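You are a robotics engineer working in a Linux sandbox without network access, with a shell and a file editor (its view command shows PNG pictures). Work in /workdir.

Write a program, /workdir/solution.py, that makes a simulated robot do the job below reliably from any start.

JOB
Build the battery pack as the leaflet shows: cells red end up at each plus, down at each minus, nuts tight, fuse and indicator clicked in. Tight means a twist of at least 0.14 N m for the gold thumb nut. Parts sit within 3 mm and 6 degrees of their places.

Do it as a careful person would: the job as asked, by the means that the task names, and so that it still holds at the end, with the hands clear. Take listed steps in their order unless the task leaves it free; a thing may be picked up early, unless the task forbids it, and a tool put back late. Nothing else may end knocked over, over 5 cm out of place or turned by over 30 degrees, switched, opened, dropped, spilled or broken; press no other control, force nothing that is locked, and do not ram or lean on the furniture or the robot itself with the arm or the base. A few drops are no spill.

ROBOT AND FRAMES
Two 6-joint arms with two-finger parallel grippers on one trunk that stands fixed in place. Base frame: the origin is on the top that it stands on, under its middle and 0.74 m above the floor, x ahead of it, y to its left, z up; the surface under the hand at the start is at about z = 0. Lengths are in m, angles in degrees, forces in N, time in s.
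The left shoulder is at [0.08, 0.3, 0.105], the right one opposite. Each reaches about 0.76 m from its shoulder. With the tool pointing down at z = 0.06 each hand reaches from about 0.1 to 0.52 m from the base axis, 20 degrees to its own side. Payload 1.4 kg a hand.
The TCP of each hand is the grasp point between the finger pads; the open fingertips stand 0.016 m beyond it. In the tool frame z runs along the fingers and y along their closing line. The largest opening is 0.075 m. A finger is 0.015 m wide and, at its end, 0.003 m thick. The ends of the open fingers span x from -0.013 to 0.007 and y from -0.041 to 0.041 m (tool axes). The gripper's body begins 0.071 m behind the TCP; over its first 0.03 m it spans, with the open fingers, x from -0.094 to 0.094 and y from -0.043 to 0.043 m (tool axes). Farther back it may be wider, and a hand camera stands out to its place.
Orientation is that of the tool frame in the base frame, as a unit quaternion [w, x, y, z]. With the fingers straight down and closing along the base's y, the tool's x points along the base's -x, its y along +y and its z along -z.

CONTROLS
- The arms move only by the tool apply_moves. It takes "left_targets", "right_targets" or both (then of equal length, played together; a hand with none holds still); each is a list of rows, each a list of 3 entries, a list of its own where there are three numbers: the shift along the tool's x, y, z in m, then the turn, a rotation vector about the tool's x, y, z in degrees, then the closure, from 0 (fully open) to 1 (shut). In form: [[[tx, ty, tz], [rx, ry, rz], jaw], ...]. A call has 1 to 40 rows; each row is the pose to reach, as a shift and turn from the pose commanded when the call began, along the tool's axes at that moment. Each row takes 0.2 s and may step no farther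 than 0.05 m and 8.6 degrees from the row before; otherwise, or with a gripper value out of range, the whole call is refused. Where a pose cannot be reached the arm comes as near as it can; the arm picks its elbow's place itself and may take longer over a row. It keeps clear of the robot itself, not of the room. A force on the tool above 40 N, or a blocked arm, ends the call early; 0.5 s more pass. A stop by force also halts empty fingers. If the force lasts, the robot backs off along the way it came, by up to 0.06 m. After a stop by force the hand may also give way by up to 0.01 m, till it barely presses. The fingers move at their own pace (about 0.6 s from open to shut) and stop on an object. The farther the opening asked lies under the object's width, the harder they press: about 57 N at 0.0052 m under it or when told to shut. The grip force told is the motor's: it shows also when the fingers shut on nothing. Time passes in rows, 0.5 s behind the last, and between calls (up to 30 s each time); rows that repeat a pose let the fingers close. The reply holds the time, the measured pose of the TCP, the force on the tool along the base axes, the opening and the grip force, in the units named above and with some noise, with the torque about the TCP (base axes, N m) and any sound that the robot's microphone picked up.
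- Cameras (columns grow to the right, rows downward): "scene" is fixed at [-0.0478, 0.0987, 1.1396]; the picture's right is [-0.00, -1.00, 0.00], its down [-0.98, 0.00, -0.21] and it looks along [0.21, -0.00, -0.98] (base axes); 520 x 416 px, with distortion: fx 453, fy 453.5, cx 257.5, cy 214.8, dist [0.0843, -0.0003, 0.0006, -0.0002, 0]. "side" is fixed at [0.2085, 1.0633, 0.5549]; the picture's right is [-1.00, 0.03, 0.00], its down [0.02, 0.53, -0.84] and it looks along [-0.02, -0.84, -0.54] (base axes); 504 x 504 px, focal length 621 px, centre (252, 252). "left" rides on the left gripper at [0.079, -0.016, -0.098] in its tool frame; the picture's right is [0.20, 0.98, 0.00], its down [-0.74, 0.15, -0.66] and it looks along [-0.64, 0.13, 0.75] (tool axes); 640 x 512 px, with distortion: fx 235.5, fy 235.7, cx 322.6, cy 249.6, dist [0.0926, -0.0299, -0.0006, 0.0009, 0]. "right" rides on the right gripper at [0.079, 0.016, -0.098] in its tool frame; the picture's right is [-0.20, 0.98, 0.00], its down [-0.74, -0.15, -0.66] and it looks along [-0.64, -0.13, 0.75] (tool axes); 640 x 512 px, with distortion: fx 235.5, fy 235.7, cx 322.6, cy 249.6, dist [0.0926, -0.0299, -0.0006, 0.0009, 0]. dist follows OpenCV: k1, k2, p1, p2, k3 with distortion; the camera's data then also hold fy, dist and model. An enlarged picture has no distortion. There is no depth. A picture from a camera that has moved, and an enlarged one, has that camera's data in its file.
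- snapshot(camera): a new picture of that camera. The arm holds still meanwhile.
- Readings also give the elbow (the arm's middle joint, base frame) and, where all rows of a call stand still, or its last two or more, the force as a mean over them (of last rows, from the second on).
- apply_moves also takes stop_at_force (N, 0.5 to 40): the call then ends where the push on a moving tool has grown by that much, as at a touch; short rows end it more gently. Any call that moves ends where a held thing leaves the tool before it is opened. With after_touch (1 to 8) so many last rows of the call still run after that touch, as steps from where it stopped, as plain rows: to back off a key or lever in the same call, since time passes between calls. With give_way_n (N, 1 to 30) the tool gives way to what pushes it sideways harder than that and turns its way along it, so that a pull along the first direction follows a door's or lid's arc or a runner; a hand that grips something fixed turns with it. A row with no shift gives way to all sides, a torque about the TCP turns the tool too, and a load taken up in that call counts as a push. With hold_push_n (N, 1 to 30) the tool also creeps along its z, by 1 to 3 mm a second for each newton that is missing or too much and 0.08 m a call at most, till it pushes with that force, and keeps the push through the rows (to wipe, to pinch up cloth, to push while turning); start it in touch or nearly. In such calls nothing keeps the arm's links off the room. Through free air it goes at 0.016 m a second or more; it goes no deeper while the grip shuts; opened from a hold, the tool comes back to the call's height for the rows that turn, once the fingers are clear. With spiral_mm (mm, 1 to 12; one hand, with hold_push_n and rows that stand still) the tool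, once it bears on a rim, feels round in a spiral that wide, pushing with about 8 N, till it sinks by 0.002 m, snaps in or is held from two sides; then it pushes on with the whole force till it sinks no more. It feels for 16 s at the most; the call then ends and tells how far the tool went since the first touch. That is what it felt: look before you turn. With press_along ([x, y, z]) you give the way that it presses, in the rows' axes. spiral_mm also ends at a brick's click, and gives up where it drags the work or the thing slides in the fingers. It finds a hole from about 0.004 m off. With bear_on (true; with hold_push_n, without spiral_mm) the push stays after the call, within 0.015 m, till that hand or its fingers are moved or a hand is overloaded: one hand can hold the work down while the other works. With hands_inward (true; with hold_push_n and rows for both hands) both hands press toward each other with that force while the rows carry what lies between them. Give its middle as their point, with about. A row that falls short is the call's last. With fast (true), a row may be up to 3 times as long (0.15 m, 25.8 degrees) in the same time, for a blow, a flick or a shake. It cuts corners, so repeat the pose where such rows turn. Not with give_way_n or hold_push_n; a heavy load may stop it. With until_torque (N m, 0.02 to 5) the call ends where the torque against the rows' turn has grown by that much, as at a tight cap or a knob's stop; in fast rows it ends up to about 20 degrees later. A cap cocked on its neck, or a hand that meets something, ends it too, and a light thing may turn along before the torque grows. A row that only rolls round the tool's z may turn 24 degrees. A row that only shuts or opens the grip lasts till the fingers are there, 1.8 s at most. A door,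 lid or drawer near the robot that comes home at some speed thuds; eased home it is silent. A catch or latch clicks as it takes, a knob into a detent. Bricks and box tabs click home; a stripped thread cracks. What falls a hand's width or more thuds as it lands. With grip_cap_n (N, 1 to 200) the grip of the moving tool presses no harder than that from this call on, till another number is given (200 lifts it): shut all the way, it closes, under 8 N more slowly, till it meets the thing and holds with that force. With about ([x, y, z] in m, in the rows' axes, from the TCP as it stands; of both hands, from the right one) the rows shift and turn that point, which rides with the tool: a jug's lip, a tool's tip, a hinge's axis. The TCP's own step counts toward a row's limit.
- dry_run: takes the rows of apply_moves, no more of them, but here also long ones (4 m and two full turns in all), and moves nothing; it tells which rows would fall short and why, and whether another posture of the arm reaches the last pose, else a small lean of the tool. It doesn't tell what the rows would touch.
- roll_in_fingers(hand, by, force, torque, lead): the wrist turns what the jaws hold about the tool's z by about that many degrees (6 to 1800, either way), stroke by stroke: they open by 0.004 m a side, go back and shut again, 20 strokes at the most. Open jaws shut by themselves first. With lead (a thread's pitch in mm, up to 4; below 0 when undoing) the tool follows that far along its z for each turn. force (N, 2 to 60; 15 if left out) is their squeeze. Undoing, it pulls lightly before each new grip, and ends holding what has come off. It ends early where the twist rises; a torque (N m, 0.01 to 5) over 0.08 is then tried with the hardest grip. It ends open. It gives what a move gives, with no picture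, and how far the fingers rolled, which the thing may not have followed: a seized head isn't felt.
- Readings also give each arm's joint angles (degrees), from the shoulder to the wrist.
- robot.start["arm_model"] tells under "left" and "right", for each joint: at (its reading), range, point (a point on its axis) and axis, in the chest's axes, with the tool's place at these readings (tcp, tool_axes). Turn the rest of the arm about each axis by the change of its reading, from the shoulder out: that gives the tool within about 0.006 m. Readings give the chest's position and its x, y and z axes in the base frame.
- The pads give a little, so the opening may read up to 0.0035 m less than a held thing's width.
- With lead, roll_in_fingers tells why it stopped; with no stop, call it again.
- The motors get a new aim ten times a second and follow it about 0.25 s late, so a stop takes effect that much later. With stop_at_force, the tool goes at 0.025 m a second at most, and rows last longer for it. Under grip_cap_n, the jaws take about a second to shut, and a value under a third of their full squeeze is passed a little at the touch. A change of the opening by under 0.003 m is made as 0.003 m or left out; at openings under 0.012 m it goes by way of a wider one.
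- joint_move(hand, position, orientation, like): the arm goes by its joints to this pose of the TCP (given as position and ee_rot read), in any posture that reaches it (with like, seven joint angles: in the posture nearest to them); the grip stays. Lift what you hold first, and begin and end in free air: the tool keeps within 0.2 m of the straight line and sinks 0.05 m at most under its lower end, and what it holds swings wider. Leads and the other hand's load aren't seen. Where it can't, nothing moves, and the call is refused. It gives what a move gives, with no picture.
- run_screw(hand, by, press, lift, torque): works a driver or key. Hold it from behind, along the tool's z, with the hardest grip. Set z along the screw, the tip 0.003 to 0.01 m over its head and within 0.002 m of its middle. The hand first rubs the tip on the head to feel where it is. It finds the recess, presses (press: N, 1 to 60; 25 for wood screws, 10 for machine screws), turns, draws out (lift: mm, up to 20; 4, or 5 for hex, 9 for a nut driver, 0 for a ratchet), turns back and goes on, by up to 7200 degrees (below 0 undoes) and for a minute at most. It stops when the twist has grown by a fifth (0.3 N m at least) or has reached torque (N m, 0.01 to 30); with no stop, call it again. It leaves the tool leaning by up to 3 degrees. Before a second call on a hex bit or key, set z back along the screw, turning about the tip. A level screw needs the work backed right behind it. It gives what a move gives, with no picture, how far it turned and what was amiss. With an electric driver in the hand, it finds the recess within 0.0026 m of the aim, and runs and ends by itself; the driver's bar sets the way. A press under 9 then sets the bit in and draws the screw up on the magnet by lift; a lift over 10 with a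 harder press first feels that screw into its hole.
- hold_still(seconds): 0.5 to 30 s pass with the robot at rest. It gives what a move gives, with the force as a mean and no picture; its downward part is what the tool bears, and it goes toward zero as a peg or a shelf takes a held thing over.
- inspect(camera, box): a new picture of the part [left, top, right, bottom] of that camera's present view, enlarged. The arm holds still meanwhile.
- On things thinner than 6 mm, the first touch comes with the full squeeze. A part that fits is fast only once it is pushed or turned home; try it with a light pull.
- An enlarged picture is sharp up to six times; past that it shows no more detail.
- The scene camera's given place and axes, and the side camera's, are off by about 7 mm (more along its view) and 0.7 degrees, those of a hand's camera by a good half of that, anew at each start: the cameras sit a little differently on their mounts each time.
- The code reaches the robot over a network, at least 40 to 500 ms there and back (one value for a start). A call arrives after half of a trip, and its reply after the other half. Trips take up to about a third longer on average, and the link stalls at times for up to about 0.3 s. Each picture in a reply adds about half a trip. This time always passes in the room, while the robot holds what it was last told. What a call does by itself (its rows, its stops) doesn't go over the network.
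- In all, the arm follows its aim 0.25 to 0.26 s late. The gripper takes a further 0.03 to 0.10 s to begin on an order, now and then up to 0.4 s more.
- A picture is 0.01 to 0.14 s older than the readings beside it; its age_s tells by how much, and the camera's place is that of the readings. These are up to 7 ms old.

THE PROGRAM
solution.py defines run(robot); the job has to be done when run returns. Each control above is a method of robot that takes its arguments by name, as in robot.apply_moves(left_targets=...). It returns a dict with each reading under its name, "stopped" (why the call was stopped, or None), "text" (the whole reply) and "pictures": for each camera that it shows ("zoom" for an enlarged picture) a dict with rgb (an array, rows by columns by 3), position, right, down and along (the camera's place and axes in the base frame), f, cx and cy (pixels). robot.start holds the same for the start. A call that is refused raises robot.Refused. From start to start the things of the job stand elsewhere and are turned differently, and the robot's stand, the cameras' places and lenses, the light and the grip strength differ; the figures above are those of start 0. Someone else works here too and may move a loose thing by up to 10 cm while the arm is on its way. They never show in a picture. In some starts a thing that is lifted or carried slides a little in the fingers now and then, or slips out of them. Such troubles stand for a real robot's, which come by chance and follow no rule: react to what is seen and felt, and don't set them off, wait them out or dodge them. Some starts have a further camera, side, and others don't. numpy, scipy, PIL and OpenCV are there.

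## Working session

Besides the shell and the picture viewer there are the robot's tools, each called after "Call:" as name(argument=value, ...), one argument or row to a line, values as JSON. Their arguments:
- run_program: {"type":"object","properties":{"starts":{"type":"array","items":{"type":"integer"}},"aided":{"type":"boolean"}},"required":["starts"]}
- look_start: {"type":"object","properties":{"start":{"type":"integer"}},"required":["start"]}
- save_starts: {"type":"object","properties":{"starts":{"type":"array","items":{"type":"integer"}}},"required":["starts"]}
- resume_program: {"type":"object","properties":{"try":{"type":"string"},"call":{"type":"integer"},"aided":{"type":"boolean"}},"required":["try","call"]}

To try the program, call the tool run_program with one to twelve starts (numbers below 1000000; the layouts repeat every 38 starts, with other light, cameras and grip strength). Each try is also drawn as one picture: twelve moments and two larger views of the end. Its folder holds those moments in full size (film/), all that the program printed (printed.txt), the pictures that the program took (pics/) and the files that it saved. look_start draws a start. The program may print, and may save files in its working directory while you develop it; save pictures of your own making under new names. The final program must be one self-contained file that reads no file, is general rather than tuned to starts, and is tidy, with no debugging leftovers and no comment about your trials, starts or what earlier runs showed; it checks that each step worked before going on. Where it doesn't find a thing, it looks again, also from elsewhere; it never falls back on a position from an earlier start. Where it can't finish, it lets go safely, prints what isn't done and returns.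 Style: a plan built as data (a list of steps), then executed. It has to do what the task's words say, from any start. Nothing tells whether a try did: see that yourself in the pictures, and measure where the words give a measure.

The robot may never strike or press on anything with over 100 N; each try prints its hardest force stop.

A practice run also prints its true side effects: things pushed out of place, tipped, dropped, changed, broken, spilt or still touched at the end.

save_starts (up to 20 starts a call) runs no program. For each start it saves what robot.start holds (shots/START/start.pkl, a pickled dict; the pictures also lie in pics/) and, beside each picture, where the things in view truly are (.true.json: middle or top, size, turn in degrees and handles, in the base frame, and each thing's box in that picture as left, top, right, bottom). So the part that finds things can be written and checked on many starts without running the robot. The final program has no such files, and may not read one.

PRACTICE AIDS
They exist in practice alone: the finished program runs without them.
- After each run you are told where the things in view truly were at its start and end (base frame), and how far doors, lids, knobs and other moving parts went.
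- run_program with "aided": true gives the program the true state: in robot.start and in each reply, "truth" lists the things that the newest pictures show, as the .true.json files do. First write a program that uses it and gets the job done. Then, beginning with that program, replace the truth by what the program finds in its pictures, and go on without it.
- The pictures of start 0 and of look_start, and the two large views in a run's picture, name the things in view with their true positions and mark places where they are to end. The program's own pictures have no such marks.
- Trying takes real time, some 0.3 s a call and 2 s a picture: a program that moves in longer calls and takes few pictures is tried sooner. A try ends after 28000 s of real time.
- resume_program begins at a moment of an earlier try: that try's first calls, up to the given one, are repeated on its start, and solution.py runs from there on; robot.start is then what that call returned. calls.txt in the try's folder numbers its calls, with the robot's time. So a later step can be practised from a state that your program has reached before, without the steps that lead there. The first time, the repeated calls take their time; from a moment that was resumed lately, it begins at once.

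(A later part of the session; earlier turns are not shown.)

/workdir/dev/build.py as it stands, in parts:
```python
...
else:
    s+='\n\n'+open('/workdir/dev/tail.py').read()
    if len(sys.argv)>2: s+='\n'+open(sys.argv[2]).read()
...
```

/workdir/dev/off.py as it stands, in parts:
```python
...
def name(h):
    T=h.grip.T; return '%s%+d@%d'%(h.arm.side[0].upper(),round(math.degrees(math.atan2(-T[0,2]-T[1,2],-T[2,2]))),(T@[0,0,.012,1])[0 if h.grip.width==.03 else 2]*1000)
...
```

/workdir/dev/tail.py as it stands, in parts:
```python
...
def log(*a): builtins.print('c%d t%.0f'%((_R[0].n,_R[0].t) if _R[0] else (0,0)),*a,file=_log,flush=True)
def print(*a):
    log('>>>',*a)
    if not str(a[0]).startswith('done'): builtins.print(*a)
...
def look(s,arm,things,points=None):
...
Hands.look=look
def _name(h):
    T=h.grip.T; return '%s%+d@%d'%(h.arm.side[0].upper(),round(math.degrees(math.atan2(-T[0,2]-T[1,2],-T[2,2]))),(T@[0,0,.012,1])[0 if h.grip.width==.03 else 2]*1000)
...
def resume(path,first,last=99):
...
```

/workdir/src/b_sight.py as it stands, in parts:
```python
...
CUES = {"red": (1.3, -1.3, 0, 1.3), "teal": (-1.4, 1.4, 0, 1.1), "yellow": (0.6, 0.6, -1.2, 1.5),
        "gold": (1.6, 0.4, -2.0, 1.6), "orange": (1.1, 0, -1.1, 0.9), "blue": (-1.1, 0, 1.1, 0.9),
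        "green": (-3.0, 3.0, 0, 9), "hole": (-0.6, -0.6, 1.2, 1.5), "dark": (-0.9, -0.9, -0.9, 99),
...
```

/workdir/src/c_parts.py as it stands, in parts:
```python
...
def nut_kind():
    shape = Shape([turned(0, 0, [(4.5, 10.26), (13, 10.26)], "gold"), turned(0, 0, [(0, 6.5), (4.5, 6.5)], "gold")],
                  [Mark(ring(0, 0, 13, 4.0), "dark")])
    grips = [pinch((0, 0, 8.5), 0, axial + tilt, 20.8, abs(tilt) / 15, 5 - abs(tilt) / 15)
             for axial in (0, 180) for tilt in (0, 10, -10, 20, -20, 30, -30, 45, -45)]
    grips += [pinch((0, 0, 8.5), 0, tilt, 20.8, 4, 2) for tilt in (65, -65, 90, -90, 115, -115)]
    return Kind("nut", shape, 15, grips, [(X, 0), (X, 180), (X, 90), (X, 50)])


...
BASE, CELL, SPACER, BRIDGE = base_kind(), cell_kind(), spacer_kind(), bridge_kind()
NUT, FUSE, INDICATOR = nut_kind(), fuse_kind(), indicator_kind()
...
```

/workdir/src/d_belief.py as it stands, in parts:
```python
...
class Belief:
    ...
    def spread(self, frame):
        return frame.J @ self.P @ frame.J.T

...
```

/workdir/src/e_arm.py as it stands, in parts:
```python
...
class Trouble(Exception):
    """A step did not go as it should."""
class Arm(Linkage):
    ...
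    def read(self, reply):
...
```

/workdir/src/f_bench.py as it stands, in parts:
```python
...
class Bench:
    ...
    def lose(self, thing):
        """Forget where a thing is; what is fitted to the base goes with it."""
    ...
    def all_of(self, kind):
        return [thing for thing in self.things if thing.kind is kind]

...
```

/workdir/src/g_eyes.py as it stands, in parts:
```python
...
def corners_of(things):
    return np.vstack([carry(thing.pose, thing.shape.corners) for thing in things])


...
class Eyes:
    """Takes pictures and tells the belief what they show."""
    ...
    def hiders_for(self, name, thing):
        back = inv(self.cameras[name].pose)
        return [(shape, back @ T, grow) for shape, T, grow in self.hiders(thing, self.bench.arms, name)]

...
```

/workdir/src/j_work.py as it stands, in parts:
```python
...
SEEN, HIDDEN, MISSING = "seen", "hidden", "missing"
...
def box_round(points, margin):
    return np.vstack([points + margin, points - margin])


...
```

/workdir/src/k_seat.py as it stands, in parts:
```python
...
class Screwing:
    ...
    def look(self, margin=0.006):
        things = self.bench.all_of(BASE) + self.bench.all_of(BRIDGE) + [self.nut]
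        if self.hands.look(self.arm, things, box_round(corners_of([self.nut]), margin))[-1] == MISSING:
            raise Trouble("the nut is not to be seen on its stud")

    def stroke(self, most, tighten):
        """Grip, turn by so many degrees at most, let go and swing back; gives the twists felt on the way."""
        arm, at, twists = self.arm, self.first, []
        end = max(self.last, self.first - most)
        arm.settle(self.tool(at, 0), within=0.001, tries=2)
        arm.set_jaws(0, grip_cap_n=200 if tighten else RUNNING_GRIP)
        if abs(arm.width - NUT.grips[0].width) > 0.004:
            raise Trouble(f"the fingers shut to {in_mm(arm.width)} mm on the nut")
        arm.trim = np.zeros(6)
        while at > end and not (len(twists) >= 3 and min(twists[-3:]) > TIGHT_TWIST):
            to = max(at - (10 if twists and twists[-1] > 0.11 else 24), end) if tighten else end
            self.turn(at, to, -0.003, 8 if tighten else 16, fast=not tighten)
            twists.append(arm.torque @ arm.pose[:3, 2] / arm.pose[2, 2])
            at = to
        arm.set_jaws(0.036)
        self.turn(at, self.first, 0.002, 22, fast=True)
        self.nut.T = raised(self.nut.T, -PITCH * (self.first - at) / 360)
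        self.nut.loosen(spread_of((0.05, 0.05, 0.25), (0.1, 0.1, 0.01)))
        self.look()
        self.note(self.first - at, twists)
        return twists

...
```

View /workdir/runs/032_start1/v0487.jpg

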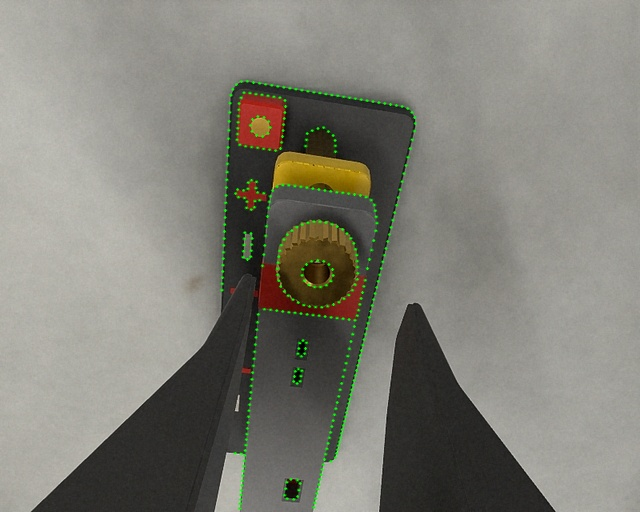

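```bash
cd /workdir; cat src/i_find.py; cat dev/fnd.py dev/off.py; ls runs/032_start1/pics | tail -30
```

```text
from h_plan import *

# ------------------------------------------------------- finding the things

HUES = {"red": (-14, 11), "orange": (11, 33), "yellow": (33, 70), "blue": (198, 245)}
WORK_RADIUS = 0.53
REST_HEIGHT, REST_SPAN, IN_TRAY, IN_HOLDER = 0.016, 0.07, 0.004, 0.003
FIXTURES = (LEAFLET, TRAY, HOLDER, REST)

# What is looked for: the kind, how many, and the spots that give it away (colour, place on it in mm, area in mm2).
INVENTORY = [
    (LEAFLET, 1, [("orange", on_leaflet([66, 44, 0]), 40, 700), ("red", on_leaflet([40.5, 44.5, 0]), 60, 900)]),
    (BASE, 1, [("dark", (0, 0, 12), 5000, 22000), ("red", (-88, -22, 15), 60, 700)]),
    (BRIDGE, 1, [("red", (-64, 0, 8), 150, 1200)]),
    (SPACER, 1, [("yellow", (0, 0, 6), 1200, 9000)]),
    (TRAY, 1, [("bright", (0, 0, 16), 3000, 18000)] + [("red", (x, 27, 63), 60, 700) for x in (-52, 0, 52)]),
    (CELL, 6, [("red", (0, 0, 60), 50, 800)]),
    (INDICATOR, 1, [("blue", (0, 0, 13), 100, 1500)]),
    (FUSE, 1, [("orange", (0, 0, 15.5), 60, 800)]),
    (HOLDER, 1, [("dark", (0, 0, 8), 1200, 6000)]),
    (NUT, 2, [("yellow", (0, 0, 9), 30, 700), ("bright", (0, 0, 13), 60, 600), ("dark", (0, 0, 13), 8, 150)]),
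]


def tints(view):
    """The picture's hue, saturation and value, with the table's colour taken as white."""
    uv = view.project(GROUND[(GROUND[..., 0] > 0.1) & (GROUND[..., 0] < 0.45)])
    column, row = uv[view.within(uv)].astype(int).T
    table = np.median(view.smooth[row, column], 0) if len(row) else view.smooth.mean((0, 1))
    return np.moveaxis(cv2.cvtColor(view.smooth / np.maximum(table, 1), cv2.COLOR_RGB2HSV), 2, 0)


def spots_in(view):
    """For each colour, the middles of its patches and their areas (square radians)."""
    hue, saturation, value = tints(view)
    level = value / np.maximum(cv2.resize(ndimage.median_filter(value[::16, ::16], 21), value.shape[::-1]), 0.01)
    masks = {name: ((hue - low) % 360 < high - low) & (saturation > 0.3) & (value > 0.15) for name, (low, high) in HUES.items()}
    masks.update(dark=(level < 0.6) & (saturation < 0.5), bright=level > 1.12)
    spots = {}
    for name, mask in masks.items():
        mask = cv2.morphologyEx(mask.astype(np.uint8), cv2.MORPH_OPEN, np.ones((3, 3)))
        _, _, stats, middles = cv2.connectedComponentsWithStats(mask)
        spots[name] = (middles[1:], stats[1:, cv2.CC_STAT_AREA] / view.f.prod())
    return spots


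def on_ground(view, mask):
    """For each cell of the ground, whether it lies in a mask of the view or outside the picture."""
    uv = view.project(GROUND.reshape(-1, 3)).reshape(*GROUND.shape[:2], 2)
    size = max(round(view.f[0] / 180), 1)
    return (sample(cv2.blur(mask.astype(np.float32), (size, size)), uv) > 0.3) | ~view.within(uv, size + 3)


def unlike_table(view):
    """The pixels that show anything but bare table."""
    _, saturation, value = tints(view)
    log = np.log(value + 0.05)
    return (saturation > 0.22) | (np.abs(log) > 0.7) | (cv2.morphologyEx(log, cv2.MORPH_GRADIENT, np.ones((5, 5))) > 0.22)


def lying_spread(kind, T, shift, yaw, disturbed=False):
    """How a thing on the bench may be off a pose: by a shift (mm) and a yaw (degrees), and a little in its lie."""
    rise, lean = {LEAFLET: (4.0, 1.5), FUSE: (1.5, 4.0), INDICATOR: (2.0, 5.0), CELL: (1.0, 0.3)}.get(kind, (0.5, 0.3))
    if disturbed and kind.grips:
        rise, lean = max(rise, 3.0), max(lean, 3.0)
    upright = kind.round and abs(T[2, 2]) > 0.9
    return spread_of((shift, shift, rise), (lean, lean, 0.01 if upright else yaw), T[:3, :3])


class Sighting:
    """A fit in a view, the share of the outline that was in sight, and how unusual that way of lying is."""

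    def __init__(self, view, fit, share, oddity):
        self.view, self.fit = view, fit
        self.merit = fit.score * min(share / 0.7, 1) - oddity


class Finder:
    """Finds things in wide views by their colours and outlines."""

    def __init__(self, bench, eyes):
        self.bench, self.eyes = bench, eyes
        self.disturbed = False

    def arms_in(self, name):
        return [(shape, T, grow if name in CAMERA_MOUNTS else 0.012) for shape, T, grow in self.eyes.arm_hiders(self.bench.arms, name)]

    def prepared(self, view):
        view.arms, view.spots = self.arms_in(view.name), spots_in(view)
        return view

    def wanting(self, kind, count):
        return count - len(self.bench.all_of(kind))

    def missing(self):
        return [kind for kind, count, _ in INVENTORY if self.wanting(kind, count)]

    def hiders(self, view, thing=None):
        found = [(other.shape, other.pose, 0.001) for other in self.bench.things if other is not thing] + view.arms
        return [(shape, inv(view.pose) @ T, grow) for shape, T, grow in found]

    def over(self, kind, point):
        """Whether a point is above a fixture."""
        return any((np.abs(carry(inv(fixture.pose), point))[:2] < fixture.shape.half[:2]).all() for fixture in self.bench.all_of(kind))

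    def lies(self, kind):
        """The ways in which a kind of thing may lie, the usual ones first, and how odd each is."""
        usual = [pose()] if kind in FIXTURES + (BASE,) else kind.rests[:1] + [pose(IN_HOLDER * Z)] * (kind is FUSE)
        return [(lie, 0.0) for lie in usual] + [(lie, 0.04) for lie in kind.rests[1:] if self.disturbed]

    def perch(self, kind, T):
        """The height of what a thing at the pose T stands on."""
        if kind in (SPACER, BRIDGE):
            return REST_HEIGHT if self.over(REST, T[:3, 3]) or not self.bench.all_of(REST) else 0.0
        return IN_TRAY if kind is CELL and T[2, 2] > 0.9 and self.over(TRAY, T[:3, 3]) else 0.0

    def guesses(self, view, kind, point, uv):
        """Poses that put a point of a thing at a pixel, with their spreads and oddities."""
        step = min(math.degrees(0.016 / kind.shape.radius), 30)
        A = adjoint(pose(point * (X if kind is LEAFLET else 1)))
        for lie, oddity in self.lies(kind):
            upright = kind.round and abs(lie[2, 2]) > 0.9
            whole = 180 if len(kind.twins) == 2 and abs(lie[2, 2]) > 0.9 and not point[:2].any() else 360
            for yaw in (-98, -90, -82) if kind is LEAFLET else (0,) if upright else np.arange(0, whole, step):
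                T = spin(Z, yaw) @ lie
                for _ in range(2):
                    T = raised(T, lie[2, 3] + self.perch(kind, T) - T[2, 3])
                    T = shifted(T, view.at_height(uv, carry(T, point)[2])[0] - carry(T, point))
                spread = lying_spread(kind, T, 2 + 30 * min(kind.shape.radius, 0.1), max(step / 3, 3), self.disturbed)
                yield T, A @ spread @ A.T, oddity

    def looks_of(self, kind):
        """A kind's shape; for the base, with what has been fitted to it."""
        riders = [(inv(base.pose) @ thing.pose, thing.shape) for base, things in self.bench.lost.items()
                  if base.kind is kind for thing in things]
        return Shape(kind.shape.solids + [Solid(carry(T, solid.corners) / MM, solid.cue) for T, shape in riders
                                          for solid in shape.solids], kind.shape.marks)

    def sightings(self, view, kind, clue, count):
        """Fits of a kind of thing at those spots of a view that suit it best."""
        colour, point, least, most = clue
        point, (middles, areas) = np.array(point) * MM, view.spots[colour]
        places = view.at_height(middles, point[2])
        far = np.linalg.norm(places - view.pose[:3, 3], axis=1)
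        sizes = areas * far ** 2 / MM ** 2
        taken = view.covered([(thing.shape, thing.pose, 0.001) for thing in self.bench.things if thing.kind not in FIXTURES[1:]])
        likely = (sizes > least) & (sizes < most) & ~taken[middles[:, 1].astype(int), middles[:, 0].astype(int)]
        likely &= (places[:, 0] > -0.02) & (places[:, 0] < 0.7)
        for base in self.bench.all_of(BASE):
            likely &= np.linalg.norm(places - base.pose[:3, 3], axis=1) < WORK_RADIUS
        shape, options = self.looks_of(kind), []
        for k in np.flatnonzero(likely):
            part = view.around(middles[k], (2 * kind.shape.radius + 0.02) * view.f[0] / far[k] + 10)
            trials = {}
            for T, spread, oddity in self.guesses(view, kind, point, middles[k]):
                fitter = Fitter(part, shape, inv(view.pose) @ T, spread)
                trials.setdefault(round(T[2, 2], 1), []).append((fitter.scatter(fitter.guess, 1.0, 120)[1].max(), oddity, fitter))
            options += [trial for group in trials.values() for trial in sorted(group, key=lambda trial: -trial[0])[:3]]
        hiders, found = self.hiders(view), []
        for _, oddity, fitter in sorted(options, key=lambda option: -option[0])[:(3 * count + 4) * (1 + self.disturbed)]:
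            fit = fit_shape(fitter.view, shape, fitter.guess, 2 * fitter.spread, hiders)
            found.append(Sighting(view, fit, fit.count / max(len(outlines(fitter.view, shape, fit.T)[0]), 1), oddity))
        return found

    def clashes(self, kind, T):
        """Whether a thing at that pose would be inside another."""
        inside = carry(T, kind.shape.middle + 0.3 * (kind.shape.corners - kind.shape.middle))
        return any(other.shape.distance(carry(inv(other.pose), inside), FAR).min() < -0.002 for other in self.bench.things)

    def take_in(self, kind, sighting):
        camera, T = self.eyes.cameras[sighting.view.name], sighting.view.pose @ sighting.fit.T
        thing = self.bench.add(kind, T, lying_spread(kind, T, 40, 20, self.disturbed))
        self.bench.belief.learn(lambda: camera.frame().inverse() @ thing.frame(), tempered(sighting.fit, kind.shape))
        thing.examined = not self.disturbed and kind not in (FUSE, INDICATOR)
        return thing

    def search(self, views):
        """Look in the views for all that is still wanting; gives what was found."""
        new = []
        for kind, count, clues in INVENTORY:
            for clue in clues:
                if not self.wanting(kind, count):
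                    break
                for view in views:
                    view.pose = self.eyes.cameras[view.name].pose
                found = [sighting for view in views for sighting in self.sightings(view, kind, clue, self.wanting(kind, count))]
                found.sort(key=lambda sighting: -sighting.merit)
                self.note(kind, clue, found)
                for sighting in found:
                    if (self.wanting(kind, count) and sighting.merit > (GOOD_FIT if kind in (SPACER, TRAY, LEAFLET) else SURE_FIT)
                            and not self.clashes(kind, sighting.view.pose @ sighting.fit.T)):
                        new.append(self.take_in(kind, sighting))
            if kind is BASE and self.wanting(kind, count):
                break
        self.place_rest()
        return new

    def place_rest(self):
        """The rest is known from the two frames that lie on it."""
        frames = self.bench.all_of(SPACER) + self.bench.all_of(BRIDGE)
        if len(frames) == 2 and not self.bench.all_of(REST):
            spacer, bridge = frames
            side = np.sign((inv(bridge.pose) @ spacer.pose)[1, 3])
            rest = self.bench.add(REST, pose((0, side * REST_SPAN / 2, -REST_HEIGHT)), spread_of((1.5, 1.5, 0.3), 0.3))
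            rest.parent = bridge
            rest.attach(None)

    def map_clutter(self, views):
        """Mark as out of bounds whatever else stands on the bench, and what could not be seen."""
        bench, shape = self.bench, GROUND.shape[:2]
        away = np.ones(shape, bool)
        cells = (corners_of([thing for thing in bench.things if thing.kind is not LEAFLET]) - GROUND[0, 0])[:, :2] / GRID
        away[tuple(np.clip(np.rint(cells), 0, np.array(shape) - 1).astype(int).T)] = False
        apart = ndimage.distance_transform_edt(away) * GRID
        odd, shaded, known = np.ones(shape, bool), np.ones(shape, bool), np.zeros(shape, bool)
        for view in views:
            view.pose = self.eyes.cameras[view.name].pose
            arms = view.covered(view.arms + [(POLE, pose(), 0.02)])
            outside = on_ground(view, np.zeros_like(arms))
            odd &= on_ground(view, unlike_table(view) | arms)
            shaded &= on_ground(view, arms) & ~outside
            known |= on_ground(view, view.covered([(thing.shape, thing.pose, 0.012) for thing in bench.things])) & ~outside
        bench.bare = (~odd | known) & (apart < 0.2)
        odd &= ~known & (apart > 0.08) & (GROUND[..., 0] > 0.1)
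        for arm in bench.arms:
            odd &= np.linalg.norm(GROUND - arm.chain.foot, axis=2) > 0.15
        labels = ndimage.label(odd & ~shaded | ndimage.binary_closing(odd & ~shaded, iterations=2))[0]
        areas = np.bincount(labels.ravel())[labels] * GRID ** 2
        heights = np.where((labels > 0) & (areas > 2.5e-4), np.minimum(0.6 * np.sqrt(areas) + 0.01, 0.1), 0.04 * (odd & shaded))
        bench.clutter = Terrain(np.maximum(heights, backdrop(0.52) * (apart > 0.1)))

    def note(self, *_):
        pass
import sys,pickle,time,glob
sys.path[:0]=['/workdir/src','/workdir/dev']
from i_find import *
from off import KN,truth_pose
from geo import draw
np.set_printoptions(precision=2,suppress=True,linewidth=170)
class R: pass
def load(n):
    d=pickle.load(open(glob.glob(f'/workdir/runs/03[01]_start{n}/pan.pkl')[-1] if n!=30 else '/workdir/runs/031_start30/pan.pkl','rb'))
    r=R(); r.start=d['start']; b=Bench(r); e=Eyes(b); f=Finder(b,e); views=[]
    for p in d['pans']:
        for a,q in zip(b.arms,p['q']): a.moved_to(q)
        x,y,z,pos=p['told'][:3].T
        v=View(dict(rgb=p['rgb'],position=pos,right=x,down=y,along=z,f=p['f'][0],cx=p['c'][0],cy=p['c'][1])); v.name='scene'
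        views.append(f.prepared(v))
    return d,b,e,f,views
def report(b,truth):
    out=[]; errs=[]
    for t in truth:
        if t['name'] in KN:
            k=KN[t['name']]; T=truth_pose(t); c=carry(T,k.shape.middle)
            th=min(b.all_of(k),key=lambda th:np.linalg.norm(carry(th.pose,k.shape.middle)-c),default=None)
            if th is None: out.append('NO '+k.name); continue
            errs.append((k,carry(th.pose,k.shape.middle)-c,min(gap(th.pose@w,T)[1] for w in k.twins)))
    m=np.median([e for _,e,_ in errs],0)*[1,1,0]
    for k,e,a in errs:
        if np.linalg.norm(e-m)>0.008 or a>10: out.append('%s %s %.0f'%(k.name,(e-m)*1000,a))
    return 'shift %s '%(m*1000)+'; '.join(out)
if __name__=='__main__':
  V='-v' in sys.argv
  for n in [int(a) for a in sys.argv[1:] if a!='-v']:
    t0=time.time(); d,b,e,f,views=load(n); tt=[time.time()]
    def note(kind,clue,found):
        seen=[]; o=[]
        for s in found:
            c=carry(s.view.pose@s.fit.T,kind.shape.middle); dup=any(np.linalg.norm(c-x)<.012 for x in seen); seen.append(c)
            if not dup or len(seen)==2: o.append(('(%.2f)'%s.fit.score) if dup else '%.2f/%.1f@%.2f,%.2f'%(s.fit.score,s.merit,*c[:2]))
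        if V: print('  ',kind.name,clue[0],'%.1fs'%(time.time()-tt[0]),' '.join(o[:9]))
        tt[0]=time.time()
    low=[]
    ti=f.take_in; f.take_in=lambda k,s:(low.append((round(s.merit,2),k.name)),ti(k,s))[1]
    f.note=note; f.search(views)
    print(n,'%.0fs'%(time.time()-t0),[k.name for k in f.missing()],report(b,d['truth']),sorted(low)[:3],flush=True)
    v=views[-1]; v.pose=e.cameras['scene'].pose; im=None
    for th in b.things: im=draw(v,th.shape,inv(v.pose)@th.pose,f.hiders(v,th),im=im)
    f.map_clutter(views); H=(b.clutter.field<0).sum(2)
    for (i,j),hh in np.ndenumerate(H):
        u=v.project(GROUND[i,j])[0].astype(int)
        if hh and GROUND[i,j,0]<.6: cv2.circle(im,tuple(u),2+min(hh,10)//3,(0,0,255),-1)
        elif b.bare[i,j]: cv2.circle(im,tuple(u),2,(255,100,0),-1)
    cv2.imwrite(f'/workdir/view/f{n}.jpg',im)
import sys,pickle,time,json,os
sys.path[:0]=['/workdir/src','/workdir/dev']
from h_plan import *
np.set_printoptions(precision=2,suppress=True,linewidth=170)
KN={'pack base':BASE,'lithium cell':CELL,'spacer frame':SPACER,'contact bridge':BRIDGE,'gold thumb nut':NUT,'plug-in fuse':FUSE,'charge indicator':INDICATOR}
def truth_pose(t):
    k=KN[t['name']]; c=np.array(t['centre']); h=k.shape.corners[:,2].max()/2
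    return flat(*c,t['yaw'])@spin(X,t['tilt'])@pose((0,0,-h))
class Fake:
    def __init__(s,n): s.start=pickle.load(open(f'/workdir/shots/{n}/start.pkl','rb'))
def truth(n):
    seen={}
    for cam in('scene','side','left','right'):
        p=f'/workdir/shots/{n}/pics/000_{cam}.true.json'
        if os.path.exists(p):
            for t in json.load(open(p))['things']: seen[t['name'],tuple(t['centre'])]=t
    return list(seen.values())
def fill(b,things):
    for t in things:
        if t['name'] in KN:
            k=KN[t['name']]; T=truth_pose(t)
            b.add(k,T,spread_of((2,2,.5),(.3,.3,.01 if k.round else 1.5) if k not in(FUSE,INDICATOR) else 4,T[:3,:3]))
        elif t['name'] not in('leaflet',):
            l,w,h=np.array(t['size'])*1000
            b.furniture.append((Shape([block(0,0,-h/2,h/2,l,w,'none')]),flat(*t['centre'],t['yaw'])))
def spots_of(b):
    def f(kind):
        g=np.array([[x,y,0.004] for x in np.arange(.12,.46,.025) for y in np.arange(-.45,.6,.025)])
        r=kind.shape.radius if kind.shape.radius>.05 else 0.012
        room=nearest(g[:,None],np.array([r+0.02]),b.obstacles())
        return g[room>0.02][:,:2]
    return f
STEPS=[(CELL,at(x,0,8),.073) for x in POCKETS[::2]]+[(CELL,at(x,0,73,rot(X,180)),.073) for x in POCKETS[1::2]]+[(SPACER,at(0,0,48),.054),(BRIDGE,at(0,0,73),.03)]+[(NUT,at(x,0,88),.016) for x in STUDS]+[(FUSE,at(FUSE_X,0,76),.019),(INDICATOR,at(INDICATOR_X,0,77),.019)]
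def name(h):
    T=h.grip.T; return '%s%+d@%d'%(h.arm.side[0].upper(),round(math.degrees(math.atan2(-T[0,2]-T[1,2],-T[2,2]))),(T@[0,0,.012,1])[0 if h.grip.width==.03 else 2]*1000)
if __name__=='__main__':
  for n in map(int,sys.argv[1:]):
    b=Bench(Fake(n)); fill(b,truth(n)); base=[t for t in b.things if t.kind is BASE][0]; out=[]
    for kind,S,lift in STEPS:
        th=min((t for t in b.things if t.kind is kind and not t.fitted),key=lambda t:np.linalg.norm(t.pose[:2,3]-[.1,-.3]))
        t0=time.time(); p=Planner(b,th,spots_of(b))
        try:
            c=p.chain(base.pose@S,lift,lambda g:True)
            out.append('%s %s %.1f/%.0fs'%(kind.name[:3],name(c[0])+''.join(('~' if g.in_air else '_')+name(t) for g,t in zip(c[1:-1:2],c[2::2])),p.total,time.time()-t0))
        except Trouble as e: out.append('!!'+str(e)+' %.0fs'%(time.time()-t0))
        th.T=base.pose@S; th.fitted=True
    print(n,' | '.join(out),flush=True)
501_zoom.json
501_zoom.png
509_zoom.json
509_zoom.png
513_zoom.json
513_zoom.png
518_zoom.json
518_zoom.png
524_zoom.json
524_zoom.png
527_zoom.json
527_zoom.png
530_zoom.json
530_zoom.png
536_zoom.json
536_zoom.png
542_zoom.json
542_zoom.png
548_zoom.json
548_zoom.png
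555_zoom.json
555_zoom.png
564_zoom.json
564_zoom.png
571_zoom.json
571_zoom.png
578_zoom.json
578_zoom.png
584_zoom.json
584_zoom.png
```

```bash
cd /workdir; python3 - <<'E'
import cv2,numpy as np
im=cv2.imread('runs/032_start1/v0487.jpg')[:,:,::-1].astype(float)
for n,(u,v) in dict(nut=(318,298),nut2=(287,275),nut3=(348,275),red=(300,312),red2=(268,285),bridge=(320,208),bridge2=(364,240),rim=(320,228)).items():
    c=im[v-1:v+2,u-1:u+2].mean((0,1)); l=np.log(c+12); print(n,c.round(), (l@[1.6,.4,-2]).round(2),(l@[0,2.4,-2.4]).round(2),(l@[.4,1.9,-2.3]).round(2))
E
sed -i 's/"gold": (1.6, 0.4, -2.0, 1.6)/"gold": (0.2, 2.2, -2.4, 1.6)/' src/b_sight.py
sed -i 's/\[Mark(ring(0, 0, 13, 4.0), "dark")\])/[Mark(ring(0, 0, 13, 4.0), "any")])/' src/c_parts.py
export OMP_NUM_THREADS=1; (python3 dev/fnd.py -v 1 3 8 10 19 | grep -E "^[0-9]|nut" > /tmp/a.txt & python3 dev/fnd.py -v 24 30 31 33 35 | grep -E "^[0-9]|nut" > /tmp/b.txt; wait); cat /tmp/a.txt /tmp/b.txt
```

```text
nut [59. 44. 14.] 1.9 1.82 1.84
nut2 [58. 47. 12.] 2.06 2.14 2.12
nut3 [52. 37. 10.] 2.07 1.95 1.98
red [ 56. 104.  24.] 1.51 2.84 2.51
red2 [102.  19.  11.] 2.69 0.73 1.22
bridge [73. 71. 65.] 0.18 0.18 0.18
bridge2 [72. 71. 72.] -0.01 -0.02 -0.02
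rim [118.  94.  45.] 1.55 1.47 1.49
   nut yellow 0.1s 1.00/1.0@0.16,-0.10 (0.00)
   nut bright 0.2s 1.00/1.0@0.28,-0.24 (1.00) 0.24/0.2@-0.01,-0.04 0.24/0.2@0.38,0.34 0.02/0.0@0.21,0.21 0.01/0.0@0.23,-0.05 0.00/0.0@0.08,0.42 0.00/0.0@0.11,0.40 0.00/0.0@-0.00,-0.33
1 20s [] shift [ 2.89 -4.96 -0.  ]  [(0.78, 'spacer'), (0.81, 'cell'), (0.83, 'cell')]
   nut yellow 0.1s 1.00/1.0@0.21,0.34 1.00/1.0@0.21,0.13
3 16s [] shift [-12.46   5.37  -0.  ]  [(0.8, 'bridge'), (0.86, 'base'), (0.87, 'cell')]
   nut yellow 0.1s 1.00/1.0@0.12,-0.49 0.99/1.0@0.17,-0.43
8 19s [] shift [-2.99  5.67 -0.  ]  [(0.84, 'base'), (0.84, 'cell'), (0.86, 'cell')]
   nut yellow 0.1s 0.92/0.9@0.22,-0.09 0.92/0.9@0.10,-0.16
10 26s [] shift [-5.57  9.92 -0.  ] indicator [-2.86 -1.59 -4.47] 24 [(0.8, 'bridge'), (0.84, 'cell'), (0.85, 'cell tray')]
   nut yellow 0.2s 0.92/0.9@0.06,-0.18 0.91/0.9@0.08,-0.05
19 25s ['fuse'] shift [-2.07 -0.79 -0.  ] NO fuse [(0.8, 'cell tray'), (0.83, 'bridge'), (0.84, 'cell')]
   nut yellow 0.1s 0.96/1.0@0.19,-0.10 0.93/0.9@0.12,-0.14 0.25/0.2@0.37,0.39 0.17/0.2@0.39,0.27
24 20s [] shift [-6.09 -6.03 -0.  ] indicator [ 2.72  3.39 -3.17] 13 [(0.89, 'base'), (0.89, 'cell'), (0.89, 'spacer')]
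   nut yellow 0.2s 1.00/1.0@0.37,0.40 1.00/1.0@0.19,0.40 0.12/0.1@0.38,0.90
30 20s [] shift [ 2.1   0.84 -0.  ]  [(0.63, 'cell tray'), (0.88, 'base'), (0.91, 'cell')]
   nut yellow 0.1s 0.95/0.9@0.16,-0.15 0.94/0.9@0.08,-0.17
31 21s ['fuse'] shift [-14.08   6.94  -0.  ] NO fuse [(0.76, 'bridge'), (0.84, 'cell'), (0.86, 'cell')]
   nut yellow 0.1s 0.97/1.0@0.25,0.27 (0.97) 0.90/0.9@0.25,0.32
33 22s [] shift [ 5.3  -5.97 -0.  ]  [(0.83, 'spacer'), (0.85, 'cell'), (0.88, 'cell')]
   nut yellow 0.1s 1.00/1.0@0.23,-0.07 (0.97) 0.97/1.0@0.14,-0.22
35 22s [] shift [ 3.44 -2.33 -0.  ]  [(0.72, 'spacer'), (0.76, 'cell'), (0.8, 'cell')]
```

```bash
cd /workdir; python3 - <<'E'
import re
p='src/k_seat.py'; s=open(p).read()
s=s.replace('''        things = self.bench.all_of(BASE) + self.bench.all_of(BRIDGE) + [self.nut]
        if self.hands.look(self.arm, things, box_round(corners_of([self.nut]), margin))[-1] == MISSING:
            raise Trouble("the nut is not to be seen on its stud")
''','''        things = self.bench.all_of(BASE) + self.bench.all_of(BRIDGE) + [self.nut]
        self.hands.look(self.arm, things, box_round(corners_of([self.nut]), margin))
''')
s=s.replace('''        if abs(arm.width - NUT.grips[0].width) > 0.004:
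            raise Trouble''','''        if abs(arm.width - NUT.grips[0].width) > 0.004:
            if arm.width < 0.009:
                self.bench.lose(self.nut)
            raise Trouble''')
open(p,'w').write(s)
p='dev/tail.py'; s=open(p).read()
s=s.replace("def _name(h):","""_efit=Eyes.fit
def efit(s,view,thing,extra):
    frame,fit=_efit(s,view,thing,extra)
    if fit.count>=25 and fit.score<0.7:
        v=copy.copy(view); v.smooth=None; v.rgb=cv2.imencode('.png',view.rgb)[1]; v.arms=v.spots=None
        hid=[([x.corners for x in sh.solids],T,g) for sh,T,g in s.hiders_for(view.name,thing)]
        pickle.dump((v.__dict__,thing.kind.name,frame.T,s.belief.spread(frame)+extra,hid,fit.score),open('m%04d_%s.pkl'%(s.robot.n,thing.kind.name[:3]),'wb'))
    return frame,fit
Eyes.fit=efit
def _name(h):""")
open(p,'w').write(s)
E
cat > /tmp/x.py <<'E'
run = resume('/workdir/runs/032_start1/s8_434.pkl', 8)
E
python3 dev/build.py dev /tmp/x.py
```

```text
2720 lines
```

Call:
resume_program(
  try="032_start1",
  call=434,
)

```text
start 1: the program crashed; ended at 1069 s after 395 calls; force stops 1, the hardest at 40 N; side effects: none; picture: runs/033_start1/film.png
truly, at the start (base frame, m): pack base middle [0.248, 0.064, 0.046], turned 57.0 degrees; lithium cell middle [0.314, -0.148, 0.033], turned -176.0 degrees; lithium cell middle [0.381, -0.167, 0.037], turned -111.0 degrees; lithium cell middle [0.363, -0.216, 0.037], turned -111.0 degrees; lithium cell middle [0.45, -0.138, 0.037], turned -111.0 degrees; lithium cell middle [0.432, -0.186, 0.037], turned -111.0 degrees; lithium cell middle [0.285, -0.35, 0.033], turned 144.0 degrees; spacer frame middle [0.338, 0.285, 0.02], turned -89.0 degrees; contact bridge middle [0.408, 0.287, 0.021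], turned -89.0 degrees; gold thumb nut middle [0.153, -0.095, 0.007], turned -1.0 degrees; gold thumb nut middle [0.28, -0.238, 0.007], turned -159.0 degrees; plug-in fuse middle [0.259, 0.351, 0.015], turned -68.0 degrees; charge indicator middle [0.237, 0.219, 0.008], turned -108.0 degrees; frame rest middle [0.373, 0.286, 0.008], turned -89.0 degrees; cell block middle [0.406, -0.177, 0.008], turned -111.0 degrees; fuse holder middle [0.269, 0.327, 0.005], turned -68.0 degrees
truly, at the end (base frame, m): pack base middle [0.251, 0.063, 0.046], turned 54.0 degrees; lithium cell middle [0.271, 0.091, 0.04], turned -71.0 degrees; lithium cell middle [0.258, 0.072, 0.04], turned -165.0 degrees; lithium cell middle [0.231, 0.035, 0.04], turned 152.0 degrees; lithium cell middle [0.285, 0.11, 0.04], turned 44.0 degrees; lithium cell middle [0.244, 0.054, 0.04], turned -147.0 degrees; spacer frame middle [0.251, 0.063, 0.052], turned -126.0 degrees; contact bridge middle [0.251, 0.063, 0.078], turned 54.0 degrees; gold thumb nut middle [0.203, -0.004, 0.09], turned 5.0 degrees; gold thumb nut middle [0.299, 0.13, 0.089], turned 118.0 degrees; plug-in fuse middle [0.23, 0.034, 0.088], turned -126.0 degrees; charge indicator middle [0.237, 0.219, 0.008], turned -108.0 degrees; fuse holder middle [0.268, 0.327, 0.005], turned -67.0 degrees; frame rest middle [0.373, 0.286, 0.008], turned -89.0 degrees; keypad board middle [0.29, -0.585, 0.027], turned -90.0 degrees; plate rest middle [0.33, -0.585, 0.009], turned -90.0 degrees
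nut 2 tight: the left arm was stopped: stopped in row 1 (left hand): the force on the tool passed its limit at 40 N (the readings are from after the stop); the commanded pose is now the measured one
indicator clicked in: the left arm was stopped: row 5 (row 5: the arm would meet the robot's body; short by 0.003 m and 2.0 degrees)
indicator clicked in: the left arm was stopped: row 1 (row 1: the arm would meet the robot's body; short by 0.004 m and 2.0 degrees)
indicator clicked in: the left arm was stopped: row 1 (row 1: the arm would meet the robot's body; short by 0.005 m and 1.0 degrees)
indicator clicked in: the left arm was stopped: row 1 (row 1: the arm would meet the robot's body; short by 0.004 m and 1.0 degrees)
indicator clicked in: the left arm was stopped: row 1 (row 1: the arm would meet the robot's body; short by 0.005 m and 1.0 degrees)
indicator clicked in: the left arm was stopped: row 1 (row 1: the arm would meet the robot's body; short by 0.005 m and 1.0 degrees)
indicator clicked in: the left arm was stopped: row 1 (row 1: the arm would meet the robot's body; short by 0.005 m and 1.0 degrees)
indicator clicked in: the left arm was stopped: row 1 (row 1: the arm would meet the robot's body; short by 0.004 m and 2.0 degrees)
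Traceback (most recent call last):
  File "solution.py", line 2714, in go
    for step in make_plan()[first:last]: job.carry_out(step); log('>>> done',step.text)
                                         ~~~~~~~~~~~~~^^^^^^
  File "solution.py", line 2702, in carry_out
    _carry(s,step)
    ~~~~~~^^^^^^^^
  File "solution.py", line 2581, in carry_out
    raise Trouble(str(failure))
<run_path>.Trouble: the left arm was stopped: row 1 (row 1: the arm would meet the robot's body; short by 0.004 m and 2.0 degrees)
```

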